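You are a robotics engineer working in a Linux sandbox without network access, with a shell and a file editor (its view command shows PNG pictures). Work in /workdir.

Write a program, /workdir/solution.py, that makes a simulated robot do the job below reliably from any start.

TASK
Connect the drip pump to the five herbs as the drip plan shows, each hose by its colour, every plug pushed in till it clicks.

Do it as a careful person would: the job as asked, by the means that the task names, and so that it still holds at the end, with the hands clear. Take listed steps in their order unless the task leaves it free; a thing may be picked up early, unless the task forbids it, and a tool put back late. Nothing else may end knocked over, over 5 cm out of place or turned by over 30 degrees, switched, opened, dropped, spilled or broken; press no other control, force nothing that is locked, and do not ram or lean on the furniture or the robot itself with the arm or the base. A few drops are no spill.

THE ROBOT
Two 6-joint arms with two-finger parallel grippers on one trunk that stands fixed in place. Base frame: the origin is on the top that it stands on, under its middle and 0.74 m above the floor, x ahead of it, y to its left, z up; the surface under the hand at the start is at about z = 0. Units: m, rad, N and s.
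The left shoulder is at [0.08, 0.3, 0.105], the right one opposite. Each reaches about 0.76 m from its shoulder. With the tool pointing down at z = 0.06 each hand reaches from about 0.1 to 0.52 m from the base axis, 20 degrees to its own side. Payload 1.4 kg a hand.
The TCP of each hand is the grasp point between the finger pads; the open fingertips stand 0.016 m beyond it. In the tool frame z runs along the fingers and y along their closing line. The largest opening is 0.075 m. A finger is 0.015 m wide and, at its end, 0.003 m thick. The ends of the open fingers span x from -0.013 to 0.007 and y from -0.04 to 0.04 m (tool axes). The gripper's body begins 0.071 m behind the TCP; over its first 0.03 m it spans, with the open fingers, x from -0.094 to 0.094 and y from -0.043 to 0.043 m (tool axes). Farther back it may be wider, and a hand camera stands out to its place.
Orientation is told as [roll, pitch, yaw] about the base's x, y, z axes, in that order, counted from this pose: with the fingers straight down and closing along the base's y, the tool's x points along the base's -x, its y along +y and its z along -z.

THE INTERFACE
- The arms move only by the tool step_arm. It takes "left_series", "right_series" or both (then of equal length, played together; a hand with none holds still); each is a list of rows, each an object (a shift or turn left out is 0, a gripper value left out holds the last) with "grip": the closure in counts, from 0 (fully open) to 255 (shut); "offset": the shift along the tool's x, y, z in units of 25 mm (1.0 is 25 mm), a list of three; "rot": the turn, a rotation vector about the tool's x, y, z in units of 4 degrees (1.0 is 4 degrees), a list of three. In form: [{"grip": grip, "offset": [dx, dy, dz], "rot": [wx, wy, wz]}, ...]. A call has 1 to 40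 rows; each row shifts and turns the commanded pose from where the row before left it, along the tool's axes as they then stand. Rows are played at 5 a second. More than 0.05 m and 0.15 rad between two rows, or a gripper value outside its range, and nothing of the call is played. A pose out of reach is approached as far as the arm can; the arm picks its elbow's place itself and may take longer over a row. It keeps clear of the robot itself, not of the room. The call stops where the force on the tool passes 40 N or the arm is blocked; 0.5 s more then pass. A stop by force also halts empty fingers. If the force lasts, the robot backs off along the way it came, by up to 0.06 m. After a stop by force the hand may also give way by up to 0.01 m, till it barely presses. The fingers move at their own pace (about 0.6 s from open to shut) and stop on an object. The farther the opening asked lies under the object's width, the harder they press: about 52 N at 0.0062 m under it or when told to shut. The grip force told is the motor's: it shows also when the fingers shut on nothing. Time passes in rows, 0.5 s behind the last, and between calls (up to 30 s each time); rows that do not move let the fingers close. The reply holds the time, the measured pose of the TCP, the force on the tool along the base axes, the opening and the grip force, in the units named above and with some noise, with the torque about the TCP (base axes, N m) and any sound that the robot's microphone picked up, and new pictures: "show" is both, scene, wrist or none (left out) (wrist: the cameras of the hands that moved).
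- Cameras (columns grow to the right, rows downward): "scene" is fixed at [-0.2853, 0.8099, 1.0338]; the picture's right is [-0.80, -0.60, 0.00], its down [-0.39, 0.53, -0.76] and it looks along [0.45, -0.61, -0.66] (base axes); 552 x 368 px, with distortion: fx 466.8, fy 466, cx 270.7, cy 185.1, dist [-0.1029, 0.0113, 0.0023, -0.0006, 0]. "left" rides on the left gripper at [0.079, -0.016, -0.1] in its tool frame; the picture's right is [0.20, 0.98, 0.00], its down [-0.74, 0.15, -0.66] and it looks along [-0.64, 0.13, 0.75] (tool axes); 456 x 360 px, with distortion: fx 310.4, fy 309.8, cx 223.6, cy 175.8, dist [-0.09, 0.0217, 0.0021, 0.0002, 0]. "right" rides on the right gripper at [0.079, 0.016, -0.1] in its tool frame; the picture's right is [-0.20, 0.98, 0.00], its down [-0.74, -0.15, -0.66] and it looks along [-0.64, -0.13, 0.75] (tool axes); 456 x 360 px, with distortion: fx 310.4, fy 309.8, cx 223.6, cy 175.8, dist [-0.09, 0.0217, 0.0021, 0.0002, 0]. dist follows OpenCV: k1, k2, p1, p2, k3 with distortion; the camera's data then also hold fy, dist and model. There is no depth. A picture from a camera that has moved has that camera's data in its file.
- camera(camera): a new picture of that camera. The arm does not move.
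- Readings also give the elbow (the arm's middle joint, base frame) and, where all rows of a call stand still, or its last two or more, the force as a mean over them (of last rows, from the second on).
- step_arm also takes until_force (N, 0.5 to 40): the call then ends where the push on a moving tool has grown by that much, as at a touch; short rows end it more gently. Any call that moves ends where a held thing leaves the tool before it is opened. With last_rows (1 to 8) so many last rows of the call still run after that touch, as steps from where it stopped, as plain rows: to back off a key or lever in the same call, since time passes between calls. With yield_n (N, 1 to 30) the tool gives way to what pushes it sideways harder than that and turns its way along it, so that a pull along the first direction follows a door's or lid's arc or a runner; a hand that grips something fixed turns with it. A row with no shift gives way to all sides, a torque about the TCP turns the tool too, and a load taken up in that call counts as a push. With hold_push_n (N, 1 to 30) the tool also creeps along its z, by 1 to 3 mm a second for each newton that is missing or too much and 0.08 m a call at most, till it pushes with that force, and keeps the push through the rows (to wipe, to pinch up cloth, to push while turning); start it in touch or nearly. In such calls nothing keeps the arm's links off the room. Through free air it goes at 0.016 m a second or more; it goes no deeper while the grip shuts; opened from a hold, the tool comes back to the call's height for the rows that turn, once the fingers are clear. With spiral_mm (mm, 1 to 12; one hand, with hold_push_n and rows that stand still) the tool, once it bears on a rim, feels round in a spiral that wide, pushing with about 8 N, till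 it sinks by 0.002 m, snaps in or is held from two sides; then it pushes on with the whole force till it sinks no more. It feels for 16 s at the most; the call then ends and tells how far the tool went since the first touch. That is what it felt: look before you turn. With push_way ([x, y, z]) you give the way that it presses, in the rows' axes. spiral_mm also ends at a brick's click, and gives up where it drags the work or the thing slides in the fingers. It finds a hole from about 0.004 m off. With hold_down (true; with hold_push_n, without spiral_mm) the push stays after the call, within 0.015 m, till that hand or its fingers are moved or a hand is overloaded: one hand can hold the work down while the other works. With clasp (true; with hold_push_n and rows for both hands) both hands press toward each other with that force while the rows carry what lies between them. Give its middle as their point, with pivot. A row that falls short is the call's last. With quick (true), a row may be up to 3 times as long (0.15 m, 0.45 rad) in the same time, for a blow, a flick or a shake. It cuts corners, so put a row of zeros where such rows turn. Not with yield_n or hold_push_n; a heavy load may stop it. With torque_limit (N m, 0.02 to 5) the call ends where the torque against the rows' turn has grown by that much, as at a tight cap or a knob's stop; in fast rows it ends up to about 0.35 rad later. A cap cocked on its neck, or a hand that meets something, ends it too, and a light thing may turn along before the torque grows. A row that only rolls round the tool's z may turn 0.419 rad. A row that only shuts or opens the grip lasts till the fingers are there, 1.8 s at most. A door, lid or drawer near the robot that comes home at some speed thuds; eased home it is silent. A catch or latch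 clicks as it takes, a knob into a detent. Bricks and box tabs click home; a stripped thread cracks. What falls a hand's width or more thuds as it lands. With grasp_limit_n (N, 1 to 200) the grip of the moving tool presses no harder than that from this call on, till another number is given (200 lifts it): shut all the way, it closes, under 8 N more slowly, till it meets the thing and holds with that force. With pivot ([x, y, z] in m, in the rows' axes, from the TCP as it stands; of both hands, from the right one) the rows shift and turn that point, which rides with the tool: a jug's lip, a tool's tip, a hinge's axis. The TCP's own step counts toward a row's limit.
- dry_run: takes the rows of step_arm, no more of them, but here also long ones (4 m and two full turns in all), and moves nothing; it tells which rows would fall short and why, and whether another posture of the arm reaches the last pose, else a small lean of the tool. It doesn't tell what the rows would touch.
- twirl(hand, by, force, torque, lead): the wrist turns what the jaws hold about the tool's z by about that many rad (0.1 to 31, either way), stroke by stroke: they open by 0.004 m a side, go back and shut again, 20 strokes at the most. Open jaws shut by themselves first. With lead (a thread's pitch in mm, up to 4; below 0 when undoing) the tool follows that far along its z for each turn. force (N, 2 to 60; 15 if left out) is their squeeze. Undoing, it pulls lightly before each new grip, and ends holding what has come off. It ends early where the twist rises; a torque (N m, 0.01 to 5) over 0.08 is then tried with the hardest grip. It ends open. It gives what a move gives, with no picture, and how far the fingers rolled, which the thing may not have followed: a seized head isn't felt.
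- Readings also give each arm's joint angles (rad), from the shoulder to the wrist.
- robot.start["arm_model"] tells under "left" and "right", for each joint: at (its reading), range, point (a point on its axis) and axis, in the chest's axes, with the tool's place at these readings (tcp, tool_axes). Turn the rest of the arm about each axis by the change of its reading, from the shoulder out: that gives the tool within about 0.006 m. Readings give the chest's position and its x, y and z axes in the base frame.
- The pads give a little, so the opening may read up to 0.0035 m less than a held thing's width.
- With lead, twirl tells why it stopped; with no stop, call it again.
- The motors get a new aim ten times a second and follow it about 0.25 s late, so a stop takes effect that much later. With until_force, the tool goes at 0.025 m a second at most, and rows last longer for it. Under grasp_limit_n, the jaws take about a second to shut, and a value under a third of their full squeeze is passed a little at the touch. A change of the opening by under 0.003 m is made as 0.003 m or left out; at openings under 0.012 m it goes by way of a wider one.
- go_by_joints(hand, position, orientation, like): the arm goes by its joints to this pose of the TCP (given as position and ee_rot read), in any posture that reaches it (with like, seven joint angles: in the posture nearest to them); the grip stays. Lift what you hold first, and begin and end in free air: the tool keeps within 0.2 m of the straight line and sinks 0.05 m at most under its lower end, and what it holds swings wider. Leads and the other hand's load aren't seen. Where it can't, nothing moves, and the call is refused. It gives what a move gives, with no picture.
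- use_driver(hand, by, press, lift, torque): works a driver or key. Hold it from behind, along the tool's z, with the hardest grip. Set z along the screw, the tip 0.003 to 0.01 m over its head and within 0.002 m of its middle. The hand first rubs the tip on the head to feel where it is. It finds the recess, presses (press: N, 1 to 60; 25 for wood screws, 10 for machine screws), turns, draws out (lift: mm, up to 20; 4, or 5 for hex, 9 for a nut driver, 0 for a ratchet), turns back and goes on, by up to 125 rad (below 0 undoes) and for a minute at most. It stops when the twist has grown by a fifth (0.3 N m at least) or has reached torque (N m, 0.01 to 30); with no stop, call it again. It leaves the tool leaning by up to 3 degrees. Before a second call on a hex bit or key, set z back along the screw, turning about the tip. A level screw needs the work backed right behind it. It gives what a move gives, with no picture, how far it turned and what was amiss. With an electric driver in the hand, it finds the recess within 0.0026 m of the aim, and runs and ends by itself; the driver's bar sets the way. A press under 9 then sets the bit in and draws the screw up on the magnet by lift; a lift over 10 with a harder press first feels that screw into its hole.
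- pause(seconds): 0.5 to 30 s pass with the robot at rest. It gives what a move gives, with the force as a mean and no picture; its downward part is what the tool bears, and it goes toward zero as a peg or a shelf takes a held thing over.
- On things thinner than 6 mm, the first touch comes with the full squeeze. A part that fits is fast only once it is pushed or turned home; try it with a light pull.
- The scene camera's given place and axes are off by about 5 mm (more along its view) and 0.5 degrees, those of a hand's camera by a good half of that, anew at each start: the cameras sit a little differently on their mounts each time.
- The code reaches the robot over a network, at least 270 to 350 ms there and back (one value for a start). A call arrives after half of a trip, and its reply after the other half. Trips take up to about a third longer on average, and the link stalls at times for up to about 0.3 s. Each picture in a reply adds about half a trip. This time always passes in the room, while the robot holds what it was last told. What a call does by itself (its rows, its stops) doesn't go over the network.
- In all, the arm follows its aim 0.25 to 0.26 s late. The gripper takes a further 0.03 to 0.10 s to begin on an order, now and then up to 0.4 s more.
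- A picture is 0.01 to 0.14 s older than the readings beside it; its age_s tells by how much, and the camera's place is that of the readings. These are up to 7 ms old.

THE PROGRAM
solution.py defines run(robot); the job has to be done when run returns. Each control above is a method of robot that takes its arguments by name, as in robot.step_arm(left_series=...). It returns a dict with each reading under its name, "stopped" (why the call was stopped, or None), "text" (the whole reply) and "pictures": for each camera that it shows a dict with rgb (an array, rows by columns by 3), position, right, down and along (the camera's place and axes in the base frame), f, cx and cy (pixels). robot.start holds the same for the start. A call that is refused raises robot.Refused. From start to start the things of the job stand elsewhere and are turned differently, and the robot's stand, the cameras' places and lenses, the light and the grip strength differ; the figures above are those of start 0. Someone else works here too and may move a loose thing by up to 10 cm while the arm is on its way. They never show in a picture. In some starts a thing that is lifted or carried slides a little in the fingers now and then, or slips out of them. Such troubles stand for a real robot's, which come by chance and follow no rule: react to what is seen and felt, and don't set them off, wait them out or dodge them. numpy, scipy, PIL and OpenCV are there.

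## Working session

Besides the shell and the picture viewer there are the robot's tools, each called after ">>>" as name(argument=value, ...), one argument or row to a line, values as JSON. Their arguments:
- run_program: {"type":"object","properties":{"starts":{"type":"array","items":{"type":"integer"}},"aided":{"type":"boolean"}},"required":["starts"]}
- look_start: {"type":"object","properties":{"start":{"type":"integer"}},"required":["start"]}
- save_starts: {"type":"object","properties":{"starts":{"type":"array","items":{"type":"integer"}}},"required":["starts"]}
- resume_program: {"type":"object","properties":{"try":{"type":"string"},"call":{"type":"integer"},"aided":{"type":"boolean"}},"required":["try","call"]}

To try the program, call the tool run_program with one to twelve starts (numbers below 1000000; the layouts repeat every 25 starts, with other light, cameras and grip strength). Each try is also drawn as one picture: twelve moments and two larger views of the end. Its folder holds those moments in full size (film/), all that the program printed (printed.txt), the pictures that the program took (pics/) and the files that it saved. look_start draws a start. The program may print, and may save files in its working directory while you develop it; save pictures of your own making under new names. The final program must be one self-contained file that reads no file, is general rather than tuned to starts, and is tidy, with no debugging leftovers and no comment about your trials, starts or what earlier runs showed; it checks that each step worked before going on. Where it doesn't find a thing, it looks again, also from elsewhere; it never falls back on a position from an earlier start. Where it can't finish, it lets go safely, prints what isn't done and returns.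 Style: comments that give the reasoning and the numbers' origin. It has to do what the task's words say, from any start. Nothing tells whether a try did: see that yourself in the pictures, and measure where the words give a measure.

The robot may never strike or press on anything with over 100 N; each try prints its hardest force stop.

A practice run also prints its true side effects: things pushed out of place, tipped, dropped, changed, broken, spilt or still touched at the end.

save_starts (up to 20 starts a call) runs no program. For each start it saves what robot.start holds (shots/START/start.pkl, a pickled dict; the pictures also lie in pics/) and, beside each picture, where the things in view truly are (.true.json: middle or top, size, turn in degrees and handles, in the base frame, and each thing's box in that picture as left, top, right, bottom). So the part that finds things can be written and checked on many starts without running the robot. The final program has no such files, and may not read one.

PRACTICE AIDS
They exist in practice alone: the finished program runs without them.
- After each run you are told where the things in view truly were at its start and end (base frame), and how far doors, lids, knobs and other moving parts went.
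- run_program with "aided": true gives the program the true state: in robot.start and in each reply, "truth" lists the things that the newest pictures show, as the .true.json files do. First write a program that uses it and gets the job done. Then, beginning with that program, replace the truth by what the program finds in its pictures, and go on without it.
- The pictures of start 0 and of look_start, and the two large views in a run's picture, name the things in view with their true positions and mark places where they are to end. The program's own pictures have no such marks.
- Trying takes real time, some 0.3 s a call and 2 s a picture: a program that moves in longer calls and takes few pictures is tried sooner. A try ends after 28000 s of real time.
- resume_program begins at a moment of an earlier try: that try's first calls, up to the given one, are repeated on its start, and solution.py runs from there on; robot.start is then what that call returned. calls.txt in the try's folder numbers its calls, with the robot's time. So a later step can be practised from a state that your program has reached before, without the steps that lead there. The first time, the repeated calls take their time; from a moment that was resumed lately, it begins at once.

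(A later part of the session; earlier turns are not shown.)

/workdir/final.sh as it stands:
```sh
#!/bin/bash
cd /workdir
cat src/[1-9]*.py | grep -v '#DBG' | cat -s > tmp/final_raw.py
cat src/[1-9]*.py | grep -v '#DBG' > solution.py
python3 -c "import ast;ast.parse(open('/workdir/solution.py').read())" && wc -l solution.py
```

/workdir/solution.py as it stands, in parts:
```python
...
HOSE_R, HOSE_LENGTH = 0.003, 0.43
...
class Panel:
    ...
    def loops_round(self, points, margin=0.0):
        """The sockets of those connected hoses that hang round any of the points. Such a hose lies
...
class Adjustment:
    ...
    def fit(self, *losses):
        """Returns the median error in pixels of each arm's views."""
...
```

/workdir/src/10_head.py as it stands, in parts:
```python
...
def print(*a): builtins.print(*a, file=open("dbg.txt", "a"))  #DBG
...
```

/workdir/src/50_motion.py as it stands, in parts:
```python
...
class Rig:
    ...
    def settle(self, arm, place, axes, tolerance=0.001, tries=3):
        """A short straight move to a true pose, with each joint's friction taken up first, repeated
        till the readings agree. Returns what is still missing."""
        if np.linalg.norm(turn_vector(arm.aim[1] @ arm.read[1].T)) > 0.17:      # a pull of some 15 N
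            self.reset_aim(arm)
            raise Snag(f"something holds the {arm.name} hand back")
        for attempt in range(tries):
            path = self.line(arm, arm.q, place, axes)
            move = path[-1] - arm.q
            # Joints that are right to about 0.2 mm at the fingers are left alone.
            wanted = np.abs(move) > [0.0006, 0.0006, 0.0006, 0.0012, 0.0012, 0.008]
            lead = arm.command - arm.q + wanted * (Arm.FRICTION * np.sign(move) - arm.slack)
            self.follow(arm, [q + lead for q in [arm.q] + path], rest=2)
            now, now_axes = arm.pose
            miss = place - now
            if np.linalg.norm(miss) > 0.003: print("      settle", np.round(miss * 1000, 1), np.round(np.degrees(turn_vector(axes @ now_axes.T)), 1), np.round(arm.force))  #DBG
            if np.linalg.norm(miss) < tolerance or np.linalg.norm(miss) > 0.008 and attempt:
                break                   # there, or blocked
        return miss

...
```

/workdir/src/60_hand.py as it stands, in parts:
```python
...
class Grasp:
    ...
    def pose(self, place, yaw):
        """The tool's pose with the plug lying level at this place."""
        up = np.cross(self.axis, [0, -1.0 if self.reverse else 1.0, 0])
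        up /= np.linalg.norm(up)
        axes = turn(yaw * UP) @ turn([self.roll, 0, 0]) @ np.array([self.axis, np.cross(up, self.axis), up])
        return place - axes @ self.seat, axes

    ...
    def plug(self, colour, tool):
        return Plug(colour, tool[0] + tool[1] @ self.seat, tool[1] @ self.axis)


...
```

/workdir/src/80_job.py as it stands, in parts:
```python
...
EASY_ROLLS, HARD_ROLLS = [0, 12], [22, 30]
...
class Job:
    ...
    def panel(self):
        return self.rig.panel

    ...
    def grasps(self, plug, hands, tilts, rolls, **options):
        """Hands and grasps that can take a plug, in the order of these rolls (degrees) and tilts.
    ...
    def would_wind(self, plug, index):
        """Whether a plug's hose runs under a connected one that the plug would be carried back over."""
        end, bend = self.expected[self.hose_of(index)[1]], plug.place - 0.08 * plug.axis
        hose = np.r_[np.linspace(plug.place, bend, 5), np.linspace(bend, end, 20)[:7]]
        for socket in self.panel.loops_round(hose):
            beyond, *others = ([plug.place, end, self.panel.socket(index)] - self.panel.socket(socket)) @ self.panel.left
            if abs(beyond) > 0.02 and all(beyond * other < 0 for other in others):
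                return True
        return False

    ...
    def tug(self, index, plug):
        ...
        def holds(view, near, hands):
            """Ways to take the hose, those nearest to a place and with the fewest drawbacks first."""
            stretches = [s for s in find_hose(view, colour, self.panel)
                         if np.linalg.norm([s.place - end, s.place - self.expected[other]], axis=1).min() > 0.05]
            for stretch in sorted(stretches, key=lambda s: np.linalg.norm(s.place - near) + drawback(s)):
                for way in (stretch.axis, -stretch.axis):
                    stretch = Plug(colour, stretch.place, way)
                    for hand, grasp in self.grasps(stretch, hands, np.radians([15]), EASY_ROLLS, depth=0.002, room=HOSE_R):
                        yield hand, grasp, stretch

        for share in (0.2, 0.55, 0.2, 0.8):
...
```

```bash
cd /workdir && grep -v '#DBG' src/60_hand.py
```

```text
# ---------------------------------------------------------------------------- handling one plug

# Around a plug the fingers open only this far, so as not to take a neighbouring hose with it.
AJAR = 0.023
# Grips in N. The pads' friction is about 1, so the table turns a plug in a loose grip, and a light
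# one slips at some 15 N, long before a snagged hose tears. Only the push needs the full one.
LOOSE, LIGHT, FULL = 1.5, 8, 200
# From this tilt the camera sees a plug's pin over its barrel, and the wrist can take most headings.
STEEP = np.radians(22)
# At the sockets' height the hand can lean back this far before its camera nears the table.
FLATTEST = np.radians(55)
# A plug whose pin has found the hole stops this far short of home, till it is pushed hard.
DETENT = 0.005
# The wrist dips under the push, so the pin finds the hole from 1 mm below to 4 mm above, and from
# 1.5 mm aside. It is set down this far outward and up in turn; the wrist's play is mostly inward.
AIMS = [(0.0005, 0.0025), (0.002, 0.004), (-0.001, 0.001), (-0.001, 0.005), (0.002, 0.0), (0.001, 0.008)]


class Grasp:
    """Where a plug's middle sits in the tool frame, and which way its pin points there."""

    def __init__(self, seat, axis, reverse=False, roll=0.0):
        self.seat, self.axis, self.reverse, self.roll = seat, axis, reverse, roll

    @classmethod
    def planned(cls, tilt=TILT, roll=0.0, reverse=False, depth=0.0055, room=0.0055):
        """The hand leans back by tilt and sideways by roll. The pads take the barrel's rear half and
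        reach depth below its middle, or as far as the lower finger can with that much room."""
        up = np.array([-np.sin(tilt), 0, -np.cos(tilt)])
        forward = np.array([-np.cos(tilt), 0, np.sin(tilt)])
        if roll:
            depth = min(depth, (room - 0.011 * abs(np.sin(roll))) / np.cos(roll))
        return cls(np.array([0.007, 0, 0.016]) + depth * up + (0.004 + 0.003 * np.cos(tilt)) * forward,
                   -forward if reverse else forward, reverse, roll)

    @property
    def tilt(self):
        forward = -self.axis if self.reverse else self.axis
        return np.arctan2(forward[2], -forward[0])

    def laid_down(self, plug=None):
        """How the hand stands to lay down its load, or a plug that it is yet to take with this grasp.
        However that sits, the fingers and the camera clear the table."""
        pitch = (-plug.pitch if self.reverse else plug.pitch) if plug else 0
        return Grasp.planned(np.clip(self.tilt - pitch, 0, TILT), reverse=self.reverse, depth=0.002)

    def measured(self, plug, tool):
        """This grasp as it turned out, from the plug's pose and the tool's."""
        return Grasp(tool[1].T @ (plug.place - tool[0]), tool[1].T @ plug.axis, self.reverse)

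    def pose(self, place, yaw):
        """The tool's pose with the plug lying level at this place."""
        up = np.cross(self.axis, [0, -1.0 if self.reverse else 1.0, 0])
        up /= np.linalg.norm(up)
        axes = turn(yaw * UP) @ turn([self.roll, 0, 0]) @ np.array([self.axis, np.cross(up, self.axis), up])
        return place - axes @ self.seat, axes

    def up(self, yaw):
        """The way to come at a plug of this heading so that it passes between the fingers."""
        return turn(yaw * UP) @ turn([self.roll, 0, 0]) @ UP

    def plug(self, colour, tool):
        return Plug(colour, tool[0] + tool[1] @ self.seat, tool[1] @ self.axis)


def flattening(tilt):
    """The grasps by way of which a plug held at this tilt is pressed flat. A larger step than these
    would push it up between the fingers instead of turning it."""
    return [Grasp.planned(step, depth=0.007) for step in (0, TILT / 2, TILT) if step > tilt + 0.07 or step == TILT]


class Hand:
    """What one arm can do with a plug."""

    def __init__(self, rig, arm):
        self.rig, self.arm = rig, arm
        self.grasp = None               # set while something is between the shut fingers
        self.sockets = {}               # where this hand's camera saw the sockets from close by

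    def posture(self, grasp, plug, room=0.005):
        """The posture for this grasp of a plug on the table, if it can be had from above with that
        much room. Where room is asked for, the joints keep 0.15 rad in reserve, too."""
        rig, arm = self.rig, self.arm
        place, axes = grasp.pose(plug.place, plug.yaw)
        q, miss = arm.reach(place, axes)
        reserve = np.minimum(q - arm.limits[:, 0], arm.limits[:, 1] - q).min()
        if miss > 0.002 or room and reserve < 0.15 or rig.clearance(arm, q, AJAR)[0] < room:
            return None
        above, miss = arm.solve(place + 0.05 * grasp.up(plug.yaw), axes, q)
        if miss > 0.01 or rig.clearance(arm, above, AJAR)[0] < room - 0.004:
            return None
        points = arm.outline(q, AJAR)
        if points[4:, 2].min() < 0.003:
            return None
        points = points[:14]            # the fingers; points between their corners count, too
        between = (points[:, None] + np.linspace(0, 1, 5)[:, None, None, None] * (points - points[:, None]))
        return q if rig.panel.plug_clearance(between.reshape(-1, 3)) > room - 0.001 else None

    def twist(self, place, yaw):
        """How far a heading is from that of the arm, seen from above, when it reaches for a place."""
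        return abs(wrap(yaw - self.arm.bearing(place)))

    def can_get_to(self, grasp, plug):
        """As posture, but also asks the robot, for which the other arm has to make way."""
        q = self.posture(grasp, plug)
        if q is None:
            return False
        rig = self.rig
        tether, rig.tether = rig.tether, None       # the way there is made with empty hands
        rig.park(rig.other(self.arm))
        path, rig.tether = rig.route(self.arm, q), tether
        return path is not None

    def serves(self, index, grasp=Grasp.planned(), room=0.001):
        """Whether a plug held like this can be pushed home in that socket."""
        panel = self.rig.panel
        q, miss = self.arm.reach(*grasp.pose(panel.socket(index) - BARREL_HALF * panel.inward, panel.yaw))
        return miss < 0.002 and self.rig.clearance(self.arm, q, AJAR)[0] > room

    def hover(self, grasp, plug, opening=AJAR):
        """Go above a plug and look at it, steeply if possible, so that its pin shows."""
        rig, arm = self.rig, self.arm
        q = arm.reach(*grasp.pose(plug.place, plug.yaw))[0]
        for tilt in np.linspace(min(STEEP, grasp.tilt), grasp.tilt, 3):
            place, axes = Grasp.planned(tilt, grasp.roll, grasp.reverse).pose(plug.place, plug.yaw)
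            above, miss = arm.solve(place + 0.055 * grasp.up(plug.yaw), axes, q)
            if miss < 0.01:
                break
        return rig.travel(arm, rig.raised(arm, above, 0.0, 0.01), grip=grip_for(opening), rest=2, look=True)

    def approach(self, grasp, plug):
        """Bring the fingertips just over a plug."""
        if self.posture(grasp, plug, room=0.0) is None:
            raise Trouble(f"the {plug.colour} plug does not lie where it can be taken like this")
        place, axes = grasp.pose(plug.place, plug.yaw)
        self.rig.settle(self.arm, place + 0.018 * grasp.up(plug.yaw), axes, 0.002, tries=2)

    def descend(self, grasp, plug):
        """Lower the fingers round a plug. Each millimetre that they are held up costs 4 N, so they go
        by steps, and give up where they stand on the barrel or on a hose that lies across it."""
        place, axes = grasp.pose(plug.place, plug.yaw)
        for height, short in ((0.011, 0.004), (0.005, 0.004), (0.0, 0.007)):
            miss = self.rig.settle(self.arm, place + height * grasp.up(plug.yaw), axes, tries=1)
            if miss[2] < -short:
                self.let_go()
                raise Trouble(f"something keeps the fingers off the {plug.colour} hose")

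    def squeeze(self, force):
        """A weak grip stalls where the fingertips rub on the table, so it is only eased afterwards."""
        for limit in sorted({FULL, force}, reverse=True):
            self.rig.follow(self.arm, [], grip=SHUT, rest=1, grasp_limit_n=limit)

    def shut_on(self, grasp, plug, force):
        self.squeeze(force)
        if not self.holds_plug():
            raise Trouble(f"the fingers did not close on the {plug.colour} plug alone")
        # Closing centres the plug between the fingers and turns it square to them.
        self.grasp = grasp.measured(plug, self.arm.pose)
        self.grasp.seat[1] = self.grasp.axis[1] = 0
        self.grasp.axis /= np.linalg.norm(self.grasp.axis)

    def holds_plug(self):
        return 0.0125 < self.arm.opening < 0.018      # the pads give, so a barrel reads 0.0145

    def pick(self, grasp, plug):
        """Take a plug from the table, starting from hover."""
        self.approach(grasp, plug)
        # A last look, in nearly the final posture, takes out what the calibration has missed.
        # That is mostly sideways, by the wrist's play.
        for _ in range(0 if grasp.reverse or abs(plug.pitch) > 0.35 else 2):
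            view, aside = self.rig.look(self.arm), heading(plug.yaw + np.pi / 2)
            near = max((fit_plug(view, plug.shifted(step * aside), np.array([0.002, 0.002, 0.0012, 0.04, 0.02]))
                        for step in (0, -0.007, 0.007)), key=lambda fit: fit.quality)
            off = abs((near.place - plug.place) @ aside)
            if near.quality < (0.38 if off < 0.005 else 0.3):       # far aside, a finger hides part of it
                break
            plug = near
            if off < 0.003:
                break
            self.approach(grasp, plug)
        self.descend(grasp, plug)
        self.shut_on(grasp, plug, LIGHT)
        # A hose that lies over the pin would ride along and be pinched at the socket. So the plug is
        # first drawn back to where the fingers came down, which is known to be free.
        back = plug.shifted(-0.03 * heading(plug.yaw))
        if not (grasp.reverse or plug.aloft) and self.posture(grasp, back, room=0.0) is not None:
            self.rig.slide(self.arm, *grasp.pose(back.place + 0.006 * UP, back.yaw), step=0.012)

    def lower(self, place, axes, height=0.08):
        rig, arm = self.rig, self.arm
        rig.travel(arm, arm.reach(place + 0.02 * UP, axes)[0], height)
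        rig.slide(arm, place, axes, rest=1, step=0.007)

    def put_down(self, spot, height=0.08):
        self.lower(*self.grasp.laid_down().pose(spot.place, spot.yaw), height)
        self.let_go()

    def press_flat(self, spot):
        """Turn a steeply taken plug in the fingers to the tilt that the panel needs, by pressing it
        on a bare spot of the table. It is never let go, as its hose would swing it round."""
        rig, arm = self.rig, self.arm
        for i, flat in enumerate(flattening(self.grasp.tilt)):
            place, axes = flat.pose(spot.place, spot.yaw)
            if i:
                rig.slide(arm, place + 0.008 * UP, axes, rest=1)
            else:
                self.lower(place + 0.007 * UP, axes)
            # Straight down the arm gives 0.25 mm per newton, so this presses with some 12 N.
            rig.slide(arm, place - 0.003 * UP, axes, rest=2, step=0.005, grip=SHUT, grasp_limit_n=LOOSE)
            self.shut_on(flat, Plug(spot.colour, flat.plug(None, arm.pose).place, spot.axis), LIGHT)
            rig.slide(arm, place + 0.01 * UP, axes)

    def let_go(self):
        rig, arm = self.rig, self.arm
        self.grasp = rig.tether = None
        rig.follow(arm, [], grip=grip_for(AJAR), rest=1)
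        place, axes = arm.pose
        # Partly back along the fingers, to come out from under any hose that has sprung over them.
        rig.slide(arm, place + 0.025 * UP - 0.02 * axes[:, 2] - 0.012 * rig.panel.inward, axes, rest=1)

    def before(self, socket, gap, shift=np.zeros(3)):
        """The tool's pose with the pin's end that far in front of a socket."""
        panel = self.rig.panel
        return self.grasp.pose(socket - (PIN_END + gap) * panel.inward + shift, panel.yaw)

    def line_up(self, colour, index, taken):
        """Measure the socket and the plug, which may have slid since it was taken, in one picture."""
        rig, arm, panel = self.rig, self.arm, self.rig.panel
        socket = panel.socket(index)
        # From a little below and aside the camera sees the whole ring over the plug.
        place, axes = self.before(socket, 0.012, -0.012 * UP - 0.0067 * arm.side * panel.left)
        if np.linalg.norm(place - arm.pose[0]) > 0.04:
            rig.travel(arm, arm.reach(place + 0.012 * UP - 0.008 * panel.inward, axes)[0])
        self.squeeze(FULL)
        rig.settle(arm, place, axes, 0.003, tries=2)
        if not self.holds_plug():
            raise Trouble(f"the {colour} plug has slipped from the fingers")
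        view = rig.look(arm)
        # Its distance hardly shows from behind. A carried plug ends some 4 mm back from where it was taken.
        guess, spread = taken.plug(colour, view.tool), np.array([0.001, 0.0007, 0.0015, 0.012, 0.008])
        guess = guess.shifted(-0.004 * guess.axis)
        plug = fit_plug(view, guess, spread, True)
        if plug.quality < 0.43:         # weak for a plug in hand: it may have slid out of that range
            slid = max((fit_plug(view, guess.shifted(ahead * guess.axis + up * UP), spread, True)
                        for ahead in (-0.008, -0.003, 0.003, 0.008) for up in (-0.005, 0.002)), key=lambda fit: fit.quality)
            if slid.quality > plug.quality + 0.04:
                plug = slid
        # From behind the pitch shows only to 2 degrees, so only a clear change is believed.
        turned = fit_plug(view, plug, np.array([0.001, 0.0004, 0.0012, 0.012, 0.1]), True)
        if abs(turned.pitch - plug.pitch) > np.radians(4.5) and turned.quality > plug.quality + 0.03:
            plug = turned
        self.grasp = taken.measured(plug, view.tool)
        offset, quality = fit_sockets(view, panel, socket[None], np.array([0.001, 0.003, 0.003]))
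        self.sockets[index] = socket + offset * (quality > 0.3)
        # The tank's and the plants' room is drawn generously, and 4 mm of that may be used up.
        if plug.quality < 0.33 or not self.serves(index, self.grasp, -0.004):
            raise Trouble(f"the {colour} plug sits badly in the fingers")
        if quality < 0.55:              # a hose lies across the ring; from above, the barrel presses it down
            for gap, height in ((0.035, -0.012), (0.035, 0.025), (0.005, 0.025)):
                rig.slide(arm, *self.before(self.sockets[index], gap, height * UP), step=0.015)
        return self.sockets[index]

    def feel_into(self, socket, shift):
        """Let the pin find the hole, starting that far off it. Returns whether it seems to have."""
        rig, arm = self.rig, self.arm
        rig.settle(arm, *self.before(socket, 0.007, shift), 0.0012)
        reply = rig.step(arm, [{}] * 3, hold_push_n=8, spiral_mm=4, push_way=self.grasp.axis.tolist())
        rig.reset_aim(arm)
        went = np.array(reply.get(f"the {arm.name} tool went since the first touch", np.zeros(3)))
        # On the panel's face the give of wrist and pads comes to 3.5 mm at most, and the pin slides off.
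        sunk = reply["stopped"] or went @ rig.panel.inward > 0.0038
        return "snap" in rig.heard or sunk and self.astray(socket) < 0.009

    def astray(self, socket):
        """How far the pin's end seems to be from a socket's axis."""
        plug = self.grasp.plug(None, self.arm.pose)
        return np.linalg.norm(np.cross(plug.place + PIN_END * plug.axis - socket, self.rig.panel.inward))

    def push(self, socket, forces):
        """Push with these forces in turn till the plug clicks, or pull till it is out. It jams when tilted
        by 4 degrees and the wrist is soft, so each joint is commanded beyond its place by what the force
        bends it."""
        rig, arm, panel = self.rig, self.arm, self.rig.panel
        pin = self.grasp.seat + PIN_END * self.grasp.axis
        straight = self.before(socket, 0)[1]
        bend, trim = np.zeros(6), np.zeros(3)

        def press(force, leans):
            nonlocal bend, trim
            place, axes = arm.true_pose(arm.q - bend)
            tip, path = place + axes @ pin, []
            for lean in leans + [np.zeros(3)]:
                goal = turn(trim + lean) @ straight
                q = arm.solve(tip - goal @ pin, goal, arm.q)[0]
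                _, _, points, directions = arm.chain(q)
                lever = np.cross(directions, tip - points) @ panel.inward
                # The robot stops when a joint trails its command by 0.4 rad.
                utmost = 0.34 / np.abs(lever / Arm.STIFFNESS).max()
                torque = lever * np.clip(force, -utmost, utmost)
                bend = Arm.FLEX * torque
                path += [q + torque / Arm.STIFFNESS + bend] * (2 if leans else 1)
            rig.follow(arm, path, rest=1, step=0.012)
            left = turn_vector(straight @ arm.true_pose(arm.q - bend)[1].T)
            trim = np.clip(trim + 0.4 * left, -0.06, 0.06)

        # Friction holds a slightly cocked pin; rocking by 3 degrees walks it in.
        rocking = [0.05 * way for way in (UP, panel.left, -UP, -panel.left)]
        try:
            for force, leans in [(f, leans) for f in forces for leans in ([[], rocking] if abs(f) > 15 else [[]])]:
                if "snap" in rig.heard or not self.holds_plug():
                    break
                press(force, leans)
                if force < 0 and self.is_off_panel():
                    return False
            press(2, [])                # enough to stay put while the fingers open
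        except Trouble as trouble:      # the stop has taken the force off
            print(f"The push ended early: {trouble}.")
        return "snap" in rig.heard

    def insert(self, colour, index):
        """Push the plug in hand into its socket. Returns whether it clicked; if not, it is in the hole."""
        taken, panel = self.grasp, self.rig.panel
        for outward, up in AIMS:
            socket = self.line_up(colour, index, taken)
            self.rig.heard = ""
            if self.feel_into(socket, outward * self.arm.side * panel.left + up * UP) or not self.draw_back():
                # Push fits take up to 25 N. More than 21 N takes a flatter hand than the table allows.
                if self.push(socket, (4, 10, 16, 21)):
                    return True
                # A pin that isn't in its hole slides off under the push.
                if not self.holds_plug() or self.astray(socket) < 0.005 or not self.draw_back():
                    return False
        raise Trouble(f"the {colour} plug does not find its hole")

    def is_off_panel(self):
        return self.rig.panel.gap(self.grasp.plug(None, self.arm.pose).place) > PIN_END + 0.004

    def draw_back(self):
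        """Take the pin off the panel. Returns False if it sticks in a hole."""
        rig, arm, panel = self.rig, self.arm, self.rig.panel
        for _ in range(2):
            if self.is_off_panel():
                break
            plug = self.grasp.plug(None, arm.pose)
            rig.slide(arm, *self.grasp.pose(plug.place - 0.014 * panel.inward, panel.yaw), rest=2, step=0.008)
            if np.abs(arm.command - arm.q).max() > 0.06:        # some 6 N bend the wrist that far
                rig.reset_aim(arm)
                return False
        return True

    def take_seated(self, colour, index):
        """Take a plug that sits in its hole anew, square to the socket and with the hand flatter,
        which shortens the wrist's lever by a quarter. Returns the socket's place."""
        rig, arm, panel = self.rig, self.arm, self.rig.panel
        socket = self.sockets.get(index, panel.socket(index))
        plug = Plug(colour, socket - (BARREL_HALF + DETENT) * panel.inward, panel.inward)
        grasp = Grasp.planned(FLATTEST, depth=0.007)
        place, axes = grasp.pose(plug.place, plug.yaw)
        if self.grasp:
            self.grasp = None
            rig.follow(arm, [], grip=grip_for(AJAR), rest=1)
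        else:
            rig.travel(arm, arm.reach(place + 0.03 * UP, axes)[0], grip=grip_for(AJAR))
            rig.settle(arm, place + 0.018 * UP, axes, 0.002, tries=2)
        miss = rig.settle(arm, place, axes, 0.0012)
        self.shut_on(grasp, plug, FULL)
        rig.heard = ""
        return socket

    def press_home(self, colour, index):
        """Push hard on a plug that sits in its hole. Returns whether it clicked."""
        self.push(self.take_seated(colour, index), (5, 11, 17, 22, 26, 30))
        self.let_go()
        return "snap" in self.rig.heard

    def pull_out(self, colour, index):
        """Pull lightly on a plug that sits in its hole. Returns whether it came out. Set free, the wrist
        springs down by 2.6 mm per newton, so after a harder pull the hand would strike the table."""
        self.push(self.take_seated(colour, index), (-5, -8, -11))
        return self.is_off_panel() and self.holds_plug()
```

```bash
cd /workdir && python3 - <<'EOF'
def rep(p,a,b):
    s=open(p).read(); assert s.count(a)==1,(p,a,s.count(a)); open(p,'w').write(s.replace(a,b))
rep('src/50_motion.py','''            now, now_axes = arm.pose
            miss = place - now
''','''            miss = place - arm.pose[0]
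''')
rep('src/50_motion.py','now_axes.T','arm.pose[1].T')
rep('src/60_hand.py','''        miss = rig.settle(arm, place, axes, 0.0012)
        print("   regrasp miss", np.round(miss * 1000, 1))  #DBG
''','''        rig.settle(arm, place, axes, 0.0012)
        print("   regrasp miss", np.round((place - arm.pose[0]) * 1000, 1))  #DBG
''')
rep('src/60_hand.py','''                        for ahead in (-0.008, -0.003, 0.003, 0.008) for up in (-0.005, 0.002)), key=lambda fit: fit.quality)
''','''                        for ahead in (-0.008, -0.003, 0.003, 0.008) for up in (-0.005, 0.002)),
                       key=lambda fit: fit.quality)
''')
rep('src/80_job.py','''        for socket in self.panel.loops_round(hose):
            beyond, *others = ([plug.place, end, self.panel.socket(index)] - self.panel.socket(socket)) @ self.panel.left
''','''        places = np.array([plug.place, end, self.panel.socket(index)])
        for socket in self.panel.loops_round(hose):
            beyond, *others = (places - self.panel.socket(socket)) @ self.panel.left
''')
rep('src/80_job.py','''                    for hand, grasp in self.grasps(stretch, hands, np.radians([15]), EASY_ROLLS, depth=0.002, room=HOSE_R):
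''','''                    for hand, grasp in self.grasps(stretch, hands, np.radians([15]), EASY_ROLLS,
                                                   depth=0.002, room=HOSE_R):
''')
EOF
tail -8 src/50_motion.py | cat -A | cut -c1-100; head -3 src/60_hand.py; ./final.sh; python3 dev/lint.py; grep -n -B3 '^# -----' solution.py | cut -c1-110
```

```text
$
    def park(self, arm):$
        """Swing an arm aside, stretched so far that its elbow leaves the middle too."""$
        if not arm.parked:$
            aside = arm.reach(np.array([0.2, 0.54 * arm.side, 0.19]), hand_axes(1.0 * arm.side, 0.4)
            self.go(arm, aside, 0.09)$
            arm.parked = True$
$
# ---------------------------------------------------------------------------- handling one plug

# Around a plug the fingers open only this far, so as not to take a neighbouring hose with it.
2032 solution.py
spacing 49 def tolerating(consequence):
word 166 self.command, self.aim = self.q, self.read      # as joints, and as the pose rows start from
word 1502 for arm in rig.arms:            # the hands start over the racks, close to the plan's board
word 1665 def lies_open(self, plug):
word 1977 if not any(plug.place is place and self.lies_open(plug) for plug in ends):
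word 1981 def lay_open(self, index):
word 1986 if plug and self.lies_open(plug):
word 1995 self.lay_open(index)
54-        print(f"{consequence}: {trouble}.")
55-
56-
57:# ---------------------------------------------------------------------------- geometry
--
126-        return sockets
127-
128-
129:# ---------------------------------------------------------------------------- arms
--
260-        return np.vstack([place + np.array(local) @ axes.T, motor]) + self.calibration[6:9]
261-
262-
263:# ---------------------------------------------------------------------------- pictures
--
725-    return {colour: (tops.index(colour), len(OUTLETS) + ends.index(colour)) for colour in COLOURS}
726-
727-
728:# ---------------------------------------------------------------------------- calibration
--
832-        return self.fit("cauchy")
833-
834-
835:# ---------------------------------------------------------------------------- motion
--
1059-            self.go(arm, aside, 0.09)
1060-            arm.parked = True
1061-
1062:# ---------------------------------------------------------------------------- handling one plug
--
1441-        self.push(self.take_seated(colour, index), (-5, -8, -11))
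1442-        return self.is_off_panel() and self.holds_plug()
1443-
1444:# ---------------------------------------------------------------------------- the job
```

```bash
cd /workdir && echo >> src/50_motion.py && echo >> src/60_hand.py && ./final.sh && grep -n -B3 '^# -----' solution.py | tail -10 | cut -c1-110 && python3 -c "
import importlib.util
s=importlib.util.spec_from_file_location('s','/workdir/solution.py');m=importlib.util.module_from_spec(s);s.loader.exec_module(m);print('ok')" && cp -r src old/src_035 && cp solution.py old/final_035.py
```

```text
2034 solution.py
--
1060-            arm.parked = True
1061-
1062-
1063:# ---------------------------------------------------------------------------- handling one plug
--
1443-        return self.is_off_panel() and self.holds_plug()
1444-
1445-
1446:# ---------------------------------------------------------------------------- the job
ok
```

>>> run_program(
  starts=[150,151,152,153,154,155,156,157,158,159,160,161],
)

```text
start 150: the program ran to its end; ended at 1319 s after 663 calls; force stops 0; side effects: none; picture: runs/035_start150/film.png
truly, at the start (base frame, m): blue hose middle [0.397, -0.14, 0.004]; blue plug middle [0.393, 0.094, 0.008], turned 40.0 degrees; blue plug middle [0.401, -0.375, 0.008], turned 39.0 degrees; yellow hose middle [0.17, 0.051, 0.004]; yellow plug middle [0.205, 0.283, 0.008], turned 23.0 degrees; yellow plug middle [0.136, -0.181, 0.008], turned 41.0 degrees; red hose middle [0.372, -0.038, 0.004]; red plug middle [0.364, 0.196, 0.008], turned 111.0 degrees; red plug middle [0.381, -0.272, 0.008], turned 20.0 degrees; white hose middle [0.224, -0.104, 0.004]; white plug middle [0.238, 0.13, 0.008], turned 12.0 degrees; white plug middle [0.211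, -0.339, 0.008], turned 6.0 degrees; green hose middle [0.32, -0.032, 0.004]; green plug middle [0.305, 0.202, 0.008], turned 11.0 degrees; green plug middle [0.333, -0.267, 0.008], turned 15.0 degrees
truly, at the end (base frame, m): blue hose middle [0.321, 0.23, 0.028]; blue plug middle [0.418, 0.38, 0.05], turned -87.0 degrees; blue plug middle [0.419, 0.08, 0.05], turned -92.0 degrees; yellow hose middle [0.308, -0.069, 0.03]; yellow plug middle [0.419, 0.04, 0.05], turned 136.0 degrees; yellow plug middle [0.419, -0.18, 0.05], turned -89.0 degrees; red hose middle [0.32, 0.14, 0.027]; red plug middle [0.419, 0.28, 0.05], turned 15.0 degrees; red plug middle [0.419, 0.0, 0.05], turned -105.0 degrees; white hose middle [0.308, 0.068, 0.028]; white plug middle [0.418, 0.18, 0.05], turned -18.0 degrees; white plug middle [0.419, -0.04, 0.05], turned 147.0 degrees; green hose middle [0.305, -0.18, 0.026]; green plug middle [0.419, -0.08, 0.05], turned 30.0 degrees; green plug middle [0.419, -0.28, 0.05], turned -170.0 degrees
Trying again: the fingers did not close on the blue hose alone.
Trying again: the blue hose cannot be reached.
Trying again: the blue hose cannot be reached.
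All five hoses are connected as the plan shows.

start 151: the program ran to its end; ended at 1614 s after 789 calls; force stops 1, the hardest at 45 N; side effects: none; picture: runs/035_start151/film.png
truly, at the start (base frame, m): blue hose middle [0.296, -0.087, 0.006]; blue plug middle [0.346, -0.316, 0.008], turned -166.0 degrees; yellow hose middle [0.177, 0.143, 0.006]; yellow plug middle [0.257, 0.364, 0.008], turned -22.0 degrees; yellow plug middle [0.091, -0.075, 0.008], turned 158.0 degrees; red hose middle [0.331, -0.059, 0.004]; red plug middle [0.374, 0.171, 0.008], turned 108.0 degrees; red plug middle [0.273, -0.286, 0.008], turned 51.0 degrees; white hose middle [0.197, 0.007, 0.004]; white plug middle [0.234, -0.224, 0.008], turned 26.0 degrees; green hose middle [0.339, 0.084, 0.006]; green plug middle [0.308, 0.315, 0.008], turned 3.0 degrees; green plug middle [0.411, -0.137, 0.008], turned -69.0 degrees
truly, at the end (base frame, m): blue hose middle [0.322, 0.231, 0.031]; blue plug middle [0.419, 0.38, 0.05], turned -138.0 degrees; yellow hose middle [0.306, -0.069, 0.027]; yellow plug middle [0.418, -0.18, 0.05], turned -90.0 degrees; red hose middle [0.324, 0.137, 0.026]; red plug middle [0.419, 0.28, 0.051], turned 170.0 degrees; white hose middle [0.307, 0.068, 0.03]; green hose middle [0.306, -0.181, 0.024]; green plug middle [0.419, -0.08, 0.05], turned 87.0 degrees; green plug middle [0.418, -0.28, 0.05], turned 91.0 degrees
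Trying again: the red plug sits badly in the fingers.
Trying again: the blue plug sits badly in the fingers.
Trying again: the fingers did not close on the blue plug alone.
Trying again: the right arm stopped in row 17 (right hand): the force on the tool passed its limit at 45 N (the readings are from after the stop); the commanded pose is now the measured one.
All five hoses are connected as the plan shows.

start 152: the program ran to its end; ended at 1255 s after 642 calls; force stops 0; side effects: none; picture: runs/035_start152/film.png
truly, at the start (base frame, m): blue hose middle [0.381, 0.121, 0.004]; blue plug middle [0.346, 0.353, 0.008], turned 40.0 degrees; blue plug middle [0.422, -0.11, 0.008], turned 56.0 degrees; yellow hose middle [0.159, -0.002, 0.004]; yellow plug middle [0.149, -0.236, 0.008], turned 47.0 degrees; red hose middle [0.324, -0.058, 0.011]; red plug middle [0.304, -0.29, 0.01], turned -20.0 degrees; white hose middle [0.302, 0.01, 0.007]; white plug middle [0.256, 0.24, 0.008], turned 5.0 degrees; white plug middle [0.371, -0.214, 0.008], turned -158.0 degrees; green hose middle [0.299, 0.022, 0.004]; green plug middle [0.32, 0.255, 0.008], turned 17.0 degrees; green plug middle [0.314, -0.21, 0.008], turned -153.0 degrees
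truly, at the end (base frame, m): blue hose middle [0.32, 0.233, 0.034]; blue plug middle [0.419, 0.38, 0.05], turned 92.0 degrees; yellow hose middle [0.308, -0.068, 0.031]; yellow plug middle [0.419, 0.04, 0.05], turned -33.0 degrees; yellow plug middle [0.418, -0.18, 0.05], turned 154.0 degrees; red hose middle [0.319, 0.138, 0.027]; red plug middle [0.418, 0.28, 0.05], turned 174.0 degrees; red plug middle [0.419, 0.0, 0.05], turned 87.0 degrees; white hose middle [0.307, 0.071, 0.028]; green hose middle [0.306, -0.188, 0.026]; green plug middle [0.419, -0.08, 0.05], turned -89.0 degrees; green plug middle [0.418, -0.28, 0.05], turned -174.0 degrees
Trying again: the red plug sits badly in the fingers.
All five hoses are connected as the plan shows.

start 153: the program ran to its end; ended at 1138 s after 555 calls; force stops 1, the hardest at 40 N; side effects: none; picture: runs/035_start153/film.png
truly, at the start (base frame, m): blue hose middle [0.289, 0.034, 0.004]; blue plug middle [0.293, 0.268, 0.008], turned 60.0 degrees; blue plug middle [0.286, -0.201, 0.008], turned 47.0 degrees; yellow hose middle [0.181, 0.044, 0.004]; yellow plug middle [0.225, 0.275, 0.008], turned 21.0 degrees; yellow plug middle [0.139, -0.187, 0.008], turned 39.0 degrees; red hose middle [0.348, 0.067, 0.006]; red plug middle [0.381, 0.297, 0.008], turned 125.0 degrees; red plug middle [0.265, -0.148, 0.008], turned -124.0 degrees; white hose middle [0.21, -0.152, 0.004]; white plug middle [0.226, 0.082, 0.008], turned 11.0 degrees; white plug middle [0.194, -0.386, 0.008], turned 5.0 degrees; green hose middle [0.338, -0.1, 0.004]; green plug middle [0.374, -0.332, 0.008], turned 45.0 degrees
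truly, at the end (base frame, m): blue hose middle [0.322, 0.178, 0.03]; blue plug middle [0.419, 0.33, 0.05], turned 47.0 degrees; blue plug middle [0.419, 0.03, 0.05], turned 142.0 degrees; yellow hose middle [0.308, -0.12, 0.029]; yellow plug middle [0.419, -0.01, 0.05], turned -28.0 degrees; yellow plug middle [0.419, -0.23, 0.05], turned -126.0 degrees; red hose middle [0.319, 0.09, 0.024]; red plug middle [0.418, 0.23, 0.05], turned -11.0 degrees; red plug middle [0.418, -0.05, 0.05], turned 145.0 degrees; white hose middle [0.308, 0.019, 0.026]; white plug middle [0.419, 0.13, 0.05], turned -7.0 degrees; white plug middle [0.418, -0.09, 0.05], turned 152.0 degrees; green hose middle [0.305, -0.231, 0.026]; green plug middle [0.419, -0.13, 0.05], turned -67.0 degrees; green plug middle [0.419, -0.33, 0.05], turned -143.0 degrees
All five hoses are connected as the plan shows.

start 154: the program ran to its end; ended at 1147 s after 562 calls; force stops 0; side effects: none; picture: runs/035_start154/film.png
truly, at the start (base frame, m): blue hose middle [0.309, -0.167, 0.006]; blue plug middle [0.188, 0.025, 0.013], turned 25.0 degrees; blue plug middle [0.35, -0.391, 0.008], turned 124.0 degrees; yellow hose middle [0.182, 0.065, 0.004]; yellow plug middle [0.172, 0.299, 0.008], turned 65.0 degrees; yellow plug middle [0.187, -0.17, 0.008], turned 97.0 degrees; red hose middle [0.374, 0.001, 0.004]; red plug middle [0.384, 0.235, 0.008], turned 108.0 degrees; red plug middle [0.365, -0.234, 0.008], turned 17.0 degrees; white hose middle [0.208, -0.089, 0.004]; white plug middle [0.217, 0.145, 0.008], turned 24.0 degrees; white plug middle [0.198, -0.324, 0.008], turned 13.0 degrees; green hose middle [0.268, -0.091, 0.004]; green plug middle [0.318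, 0.135, 0.008], turned -12.0 degrees; green plug middle [0.277, -0.323, 0.008], turned 94.0 degrees
truly, at the end (base frame, m): blue hose middle [0.322, 0.179, 0.03]; blue plug middle [0.418, 0.33, 0.05], turned 25.0 degrees; yellow hose middle [0.308, -0.12, 0.029]; yellow plug middle [0.419, -0.23, 0.05], turned 171.0 degrees; red hose middle [0.32, 0.091, 0.025]; red plug middle [0.419, 0.23, 0.05], turned -11.0 degrees; white hose middle [0.308, 0.018, 0.027]; white plug middle [0.419, 0.13, 0.05], turned -34.0 degrees; white plug middle [0.419, -0.09, 0.05], turned 162.0 degrees; green hose middle [0.305, -0.23, 0.025]; green plug middle [0.419, -0.13, 0.05], turned 6.0 degrees; green plug middle [0.419, -0.33, 0.05], turned 176.0 degrees
All five hoses are connected as the plan shows.

start 155: the program ran to its end; ended at 930 s after 449 calls; force stops 0; side effects: none; picture: runs/035_start155/film.png
truly, at the start (base frame, m): blue hose middle [0.323, 0.145, 0.004]; blue plug middle [0.318, 0.379, 0.008], turned 39.0 degrees; blue plug middle [0.328, -0.09, 0.008], turned 74.0 degrees; yellow hose middle [0.16, 0.091, 0.004]; yellow plug middle [0.179, 0.325, 0.008], turned 27.0 degrees; yellow plug middle [0.141, -0.143, 0.008], turned 45.0 degrees; red hose middle [0.375, 0.06, 0.004]; red plug middle [0.367, 0.294, 0.008], turned 59.0 degrees; red plug middle [0.384, -0.175, 0.008], turned 57.0 degrees; white hose middle [0.229, -0.031, 0.004]; white plug middle [0.24, 0.204, 0.008], turned 12.0 degrees; white plug middle [0.218, -0.265, 0.008], turned 7.0 degrees; green hose middle [0.304, -0.04, 0.006]; green plug middle [0.35, 0.19, 0.008], turned -102.0 degrees; green plug middle [0.277, -0.273, 0.008], turned 161.0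 degrees
truly, at the end (base frame, m): blue hose middle [0.323, 0.279, 0.03]; blue plug middle [0.419, 0.43, 0.05], turned 10.0 degrees; blue plug middle [0.419, 0.13, 0.05], turned -107.0 degrees; yellow hose middle [0.308, -0.019, 0.03]; yellow plug middle [0.418, 0.09, 0.05], turned -157.0 degrees; yellow plug middle [0.419, -0.13, 0.05], turned -154.0 degrees; red hose middle [0.32, 0.191, 0.024]; red plug middle [0.419, 0.33, 0.05], turned -16.0 degrees; red plug middle [0.419, 0.05, 0.05], turned -95.0 degrees; white hose middle [0.308, 0.118, 0.027]; white plug middle [0.419, 0.23, 0.05], turned -57.0 degrees; white plug middle [0.419, 0.01, 0.05], turned -137.0 degrees; green hose middle [0.305, -0.127, 0.025]; green plug middle [0.419, -0.03, 0.05], turned -53.0 degrees; green plug middle [0.419, -0.23, 0.05], turned -155.0 degrees
All five hoses are connected as the plan shows.

start 156: the program ran to its end; ended at 1406 s after 678 calls; force stops 0; side effects: none; picture: runs/035_start156/film.png
truly, at the start (base frame, m): blue hose middle [0.282, -0.056, 0.004]; blue plug middle [0.273, 0.178, 0.008], turned 44.0 degrees; blue plug middle [0.292, -0.291, 0.008], turned 41.0 degrees; yellow hose middle [0.159, 0.092, 0.004]; yellow plug middle [0.165, 0.326, 0.008], turned 30.0 degrees; yellow plug middle [0.153, -0.143, 0.008], turned 48.0 degrees; red hose middle [0.378, -0.035, 0.004]; red plug middle [0.365, 0.199, 0.008], turned 167.0 degrees; red plug middle [0.372, -0.269, 0.008], turned 60.0 degrees; white hose middle [0.233, -0.1, 0.004]; white plug middle [0.208, 0.133, 0.008], turned 21.0 degrees; white plug middle [0.257, -0.333, 0.008], turned 15.0 degrees; green hose middle [0.336, 0.073, 0.005]; green plug middle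 [0.417, -0.147, 0.009], turned -68.0 degrees
truly, at the end (base frame, m): blue hose middle [0.322, 0.228, 0.03]; blue plug middle [0.419, 0.379, 0.05], turned 2.0 degrees; blue plug middle [0.419, 0.08, 0.05], turned -152.0 degrees; yellow hose middle [0.307, -0.069, 0.032]; yellow plug middle [0.419, 0.04, 0.05], turned -32.0 degrees; yellow plug middle [0.419, -0.18, 0.05], turned -173.0 degrees; red hose middle [0.32, 0.139, 0.025]; red plug middle [0.419, 0.28, 0.05], turned 2.0 degrees; red plug middle [0.419, 0.0, 0.05], turned -94.0 degrees; white hose middle [0.308, 0.071, 0.028]; white plug middle [0.418, 0.18, 0.05], turned 92.0 degrees; white plug middle [0.419, -0.04, 0.05], turned 90.0 degrees; green hose middle [0.304, -0.181, 0.028]; green plug middle [0.418, -0.08, 0.05], turned -89.0 degrees; green plug middle [0.419, -0.28, 0.05], turned -91.0 degrees
Trying again: the white plug sits badly in the fingers.
All five hoses are connected as the plan shows.

start 157: the program ran to its end; ended at 1309 s after 649 calls; force stops 0; side effects: none; picture: runs/035_start157/film.png
truly, at the start (base frame, m): blue hose middle [0.362, 0.056, 0.004]; blue plug middle [0.345, 0.289, 0.008], turned 40.0 degrees; blue plug middle [0.415, -0.172, 0.008], turned 117.0 degrees; yellow hose middle [0.171, 0.084, 0.004]; yellow plug middle [0.194, 0.317, 0.008], turned 26.0 degrees; yellow plug middle [0.149, -0.15, 0.008], turned 44.0 degrees; red hose middle [0.391, -0.055, 0.007]; red plug middle [0.417, 0.178, 0.008], turned -7.0 degrees; red plug middle [0.357, -0.287, 0.008], turned 172.0 degrees; white hose middle [0.259, -0.078, 0.004]; white plug middle [0.303, -0.308, 0.008], turned 45.0 degrees; green hose middle [0.279, -0.009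, 0.004]; green plug middle [0.335, -0.236, 0.008], turned 101.0 degrees
truly, at the end (base frame, m): blue hose middle [0.322, 0.228, 0.031]; blue plug middle [0.419, 0.38, 0.05], turned -7.0 degrees; blue plug middle [0.419, 0.08, 0.05], turned -166.0 degrees; yellow hose middle [0.308, -0.069, 0.031]; yellow plug middle [0.418, 0.04, 0.05], turned 4.0 degrees; yellow plug middle [0.419, -0.18, 0.05], turned 127.0 degrees; red hose middle [0.318, 0.14, 0.026]; red plug middle [0.418, 0.28, 0.05], turned 176.0 degrees; red plug middle [0.419, 0.0, 0.05], turned 21.0 degrees; white hose middle [0.308, 0.068, 0.028]; white plug middle [0.419, 0.18, 0.05], turned -2.0 degrees; white plug middle [0.418, -0.04, 0.05], turned -151.0 degrees; green hose middle [0.304, -0.181, 0.026]; green plug middle [0.418, -0.08, 0.05], turned -39.0 degrees; green plug middle [0.419, -0.28, 0.05], turned -178.0 degrees
Trying again: the green plug sits badly in the fingers.
All five hoses are connected as the plan shows.

start 158: the program ran to its end; ended at 1375 s after 672 calls; force stops 1, the hardest at 45 N; side effects: none; picture: runs/035_start158/film.png
truly, at the start (base frame, m): blue hose middle [0.354, -0.098, 0.004]; blue plug middle [0.361, 0.136, 0.008], turned 34.0 degrees; blue plug middle [0.346, -0.333, 0.008], turned 37.0 degrees; yellow hose middle [0.238, 0.147, 0.004]; yellow plug middle [0.297, 0.374, 0.008], turned 28.0 degrees; yellow plug middle [0.182, -0.08, 0.008], turned 122.0 degrees; red hose middle [0.405, 0.005, 0.004]; red plug middle [0.405, 0.24, 0.008], turned 109.0 degrees; red plug middle [0.406, -0.229, 0.008], turned 18.0 degrees; white hose middle [0.259, -0.13, 0.006]; white plug middle [0.342, 0.084, 0.008], turned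 -64.0 degrees; white plug middle [0.243, -0.361, 0.008], turned 170.0 degrees; green hose middle [0.27, -0.008, 0.005]; green plug middle [0.232, 0.223, 0.009], turned -107.0 degrees; green plug middle [0.3, -0.241, 0.008], turned 26.0 degrees
truly, at the end (base frame, m): blue hose middle [0.324, 0.233, 0.032]; blue plug middle [0.419, 0.38, 0.05], turned 41.0 degrees; blue plug middle [0.419, 0.08, 0.05], turned -92.0 degrees; yellow hose middle [0.308, -0.068, 0.03]; yellow plug middle [0.419, 0.04, 0.05], turned -105.0 degrees; yellow plug middle [0.418, -0.18, 0.05], turned -170.0 degrees; red hose middle [0.332, 0.139, 0.033]; red plug middle [0.418, 0.28, 0.05], turned 90.0 degrees; red plug middle [0.419, 0.0, 0.05], turned 91.0 degrees; white hose middle [0.308, 0.068, 0.026]; white plug middle [0.419, 0.18, 0.05], turned -89.0 degrees; white plug middle [0.419, -0.04, 0.05], turned -91.0 degrees; green hose middle [0.305, -0.18, 0.026]; green plug middle [0.419, -0.08, 0.05], turned -60.0 degrees; green plug middle [0.418, -0.28, 0.05], turned 179.0 degrees
Trying again: the red plug sits badly in the fingers.
Trying again: the left arm stopped in row 1 (left hand): the force on the tool passed its limit at 45 N (the readings are from after the stop); the commanded pose is now the measured one.
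Trying again: the white plug is not where it was seen.
Trying again: the white plug is not where it was seen.
All five hoses are connected as the plan shows.

start 159: the program ran to its end; ended at 1143 s after 531 calls; force stops 1, the hardest at 40 N; side effects: none; picture: runs/035_start159/film.png
truly, at the start (base frame, m): blue hose middle [0.387, 0.185, 0.004]; blue plug middle [0.402, 0.419, 0.008], turned 36.0 degrees; blue plug middle [0.373, -0.049, 0.008], turned 35.0 degrees; yellow hose middle [0.176, 0.169, 0.004]; yellow plug middle [0.196, -0.064, 0.008], turned 55.0 degrees; red hose middle [0.346, 0.0, 0.004]; red plug middle [0.336, 0.234, 0.008], turned 112.0 degrees; red plug middle [0.357, -0.234, 0.008], turned 20.0 degrees; white hose middle [0.24, -0.021, 0.004]; white plug middle [0.237, 0.214, 0.008], turned 16.0 degrees; white plug middle [0.244, -0.255, 0.008], turned 10.0 degrees; green hose middle [0.292, 0.045, 0.004]; green plug middle [0.302, 0.279, 0.008], turned 5.0 degrees
truly, at the end (base frame, m): blue hose middle [0.323, 0.332, 0.027]; blue plug middle [0.419, 0.48, 0.05], turned 23.0 degrees; blue plug middle [0.418, 0.18, 0.05], turned -156.0 degrees; yellow hose middle [0.308, 0.03, 0.031]; yellow plug middle [0.419, 0.14, 0.05], turned 74.0 degrees; yellow plug middle [0.419, -0.08, 0.05], turned 160.0 degrees; red hose middle [0.319, 0.241, 0.029]; red plug middle [0.419, 0.38, 0.05], turned 90.0 degrees; red plug middle [0.419, 0.1, 0.05], turned 90.0 degrees; white hose middle [0.309, 0.168, 0.026]; white plug middle [0.419, 0.28, 0.05], turned 50.0 degrees; white plug middle [0.419, 0.06, 0.05], turned 124.0 degrees; green hose middle [0.304, -0.08, 0.027]; green plug middle [0.419, 0.02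, 0.05], turned -88.0 degrees; green plug middle [0.418, -0.18, 0.05], turned -147.0 degrees
The push ended early: the right arm stopped in row 4 (right hand): the force on the tool passed its limit at 40 N (the readings are from after the stop); the commanded pose is now the measured one.
All five hoses are connected as the plan shows.

start 160: the program ran to its end; ended at 1442 s after 721 calls; force stops 4, the hardest at 42 N; side effects: none; picture: runs/035_start160/film.png
truly, at the start (base frame, m): blue hose middle [0.28, -0.016, 0.004]; blue plug middle [0.306, 0.217, 0.008], turned 23.0 degrees; blue plug middle [0.274, -0.25, 0.008], turned 59.0 degrees; yellow hose middle [0.235, 0.106, 0.006]; yellow plug middle [0.293, 0.333, 0.008], turned 155.0 degrees; yellow plug middle [0.173, -0.12, 0.008], turned -68.0 degrees; red hose middle [0.388, 0.07, 0.004]; red plug middle [0.386, 0.304, 0.008], turned 110.0 degrees; red plug middle [0.392, -0.165, 0.008], turned 18.0 degrees; white hose middle [0.221, 0.078, 0.004]; white plug middle [0.231, 0.312, 0.008], turned 10.0 degrees; white plug middle [0.241, -0.155, 0.008], turned 25.0 degrees; green hose middle [0.319, 0.097, 0.004]; green plug middle [0.347, 0.329, 0.008], turned 0.0 degrees; green plug middle [0.29, -0.136, 0.008], turned 5.0 degrees
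truly, at the end (base frame, m): blue hose middle [0.327, 0.231, 0.036]; blue plug middle [0.419, 0.38, 0.05], turned 50.0 degrees; yellow hose middle [0.307, -0.07, 0.028]; yellow plug middle [0.418, -0.18, 0.05], turned -91.0 degrees; red hose middle [0.33, 0.149, 0.029]; red plug middle [0.419, 0.28, 0.05], turned -20.0 degrees; white hose middle [0.307, 0.069, 0.032]; green hose middle [0.304, -0.181, 0.025]; green plug middle [0.418, -0.28, 0.05], turned -161.0 degrees
Trying again: the left arm stopped in row 12 (left hand): the force on the tool passed its limit at 42 N (the readings are from after the stop); the commanded pose is now the measured one.
The push ended early: the right arm stopped in row 2 (right hand): the force on the tool passed its limit at 40 N (the readings are from after the stop); the commanded pose is now the measured one.
The push ended early: the left arm stopped in row 3 (left hand): the force on the tool passed its limit at 40 N (the readings are from after the stop); the commanded pose is now the measured one.
All five hoses are connected as the plan shows.

start 161: the program ran to its end; ended at 1262 s after 677 calls; force stops 0; side effects: none; picture: runs/035_start161/film.png
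truly, at the start (base frame, m): blue hose middle [0.267, 0.004, 0.004]; blue plug middle [0.263, 0.238, 0.008], turned 40.0 degrees; blue plug middle [0.272, -0.23, 0.008], turned 39.0 degrees; yellow hose middle [0.153, -0.035, 0.004]; yellow plug middle [0.156, 0.199, 0.008], turned 31.0 degrees; yellow plug middle [0.15, -0.27, 0.008], turned 49.0 degrees; red hose middle [0.371, 0.079, 0.004]; red plug middle [0.364, 0.313, 0.008], turned 111.0 degrees; red plug middle [0.379, -0.156, 0.008], turned 19.0 degrees; white hose middle [0.205, 0.116, 0.004]; white plug middle [0.172, 0.349, 0.008], turned 23.0 degrees; white plug middle [0.238, -0.116, 0.008], turned 17.0 degrees; green hose middle [0.298, 0.098, 0.004]; green plug middle [0.282, 0.332, 0.008], turned 11.0 degrees; green plug middle [0.312, -0.136, 0.008], turned 16.0 degrees
truly, at the end (base frame, m): blue hose middle [0.322, 0.278, 0.031]; blue plug middle [0.418, 0.429, 0.05], turned 4.0 degrees; yellow hose middle [0.308, -0.02, 0.03]; yellow plug middle [0.419, -0.13, 0.05], turned -172.0 degrees; red hose middle [0.32, 0.191, 0.026]; red plug middle [0.419, 0.33, 0.05], turned -25.0 degrees; white hose middle [0.308, 0.118, 0.027]; green hose middle [0.305, -0.131, 0.026]; green plug middle [0.419, -0.03, 0.05], turned 46.0 degrees; green plug middle [0.418, -0.23, 0.05], turned -137.0 degrees
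Trying again: the green plug sits badly in the fingers.
All five hoses are connected as the plan shows.
```

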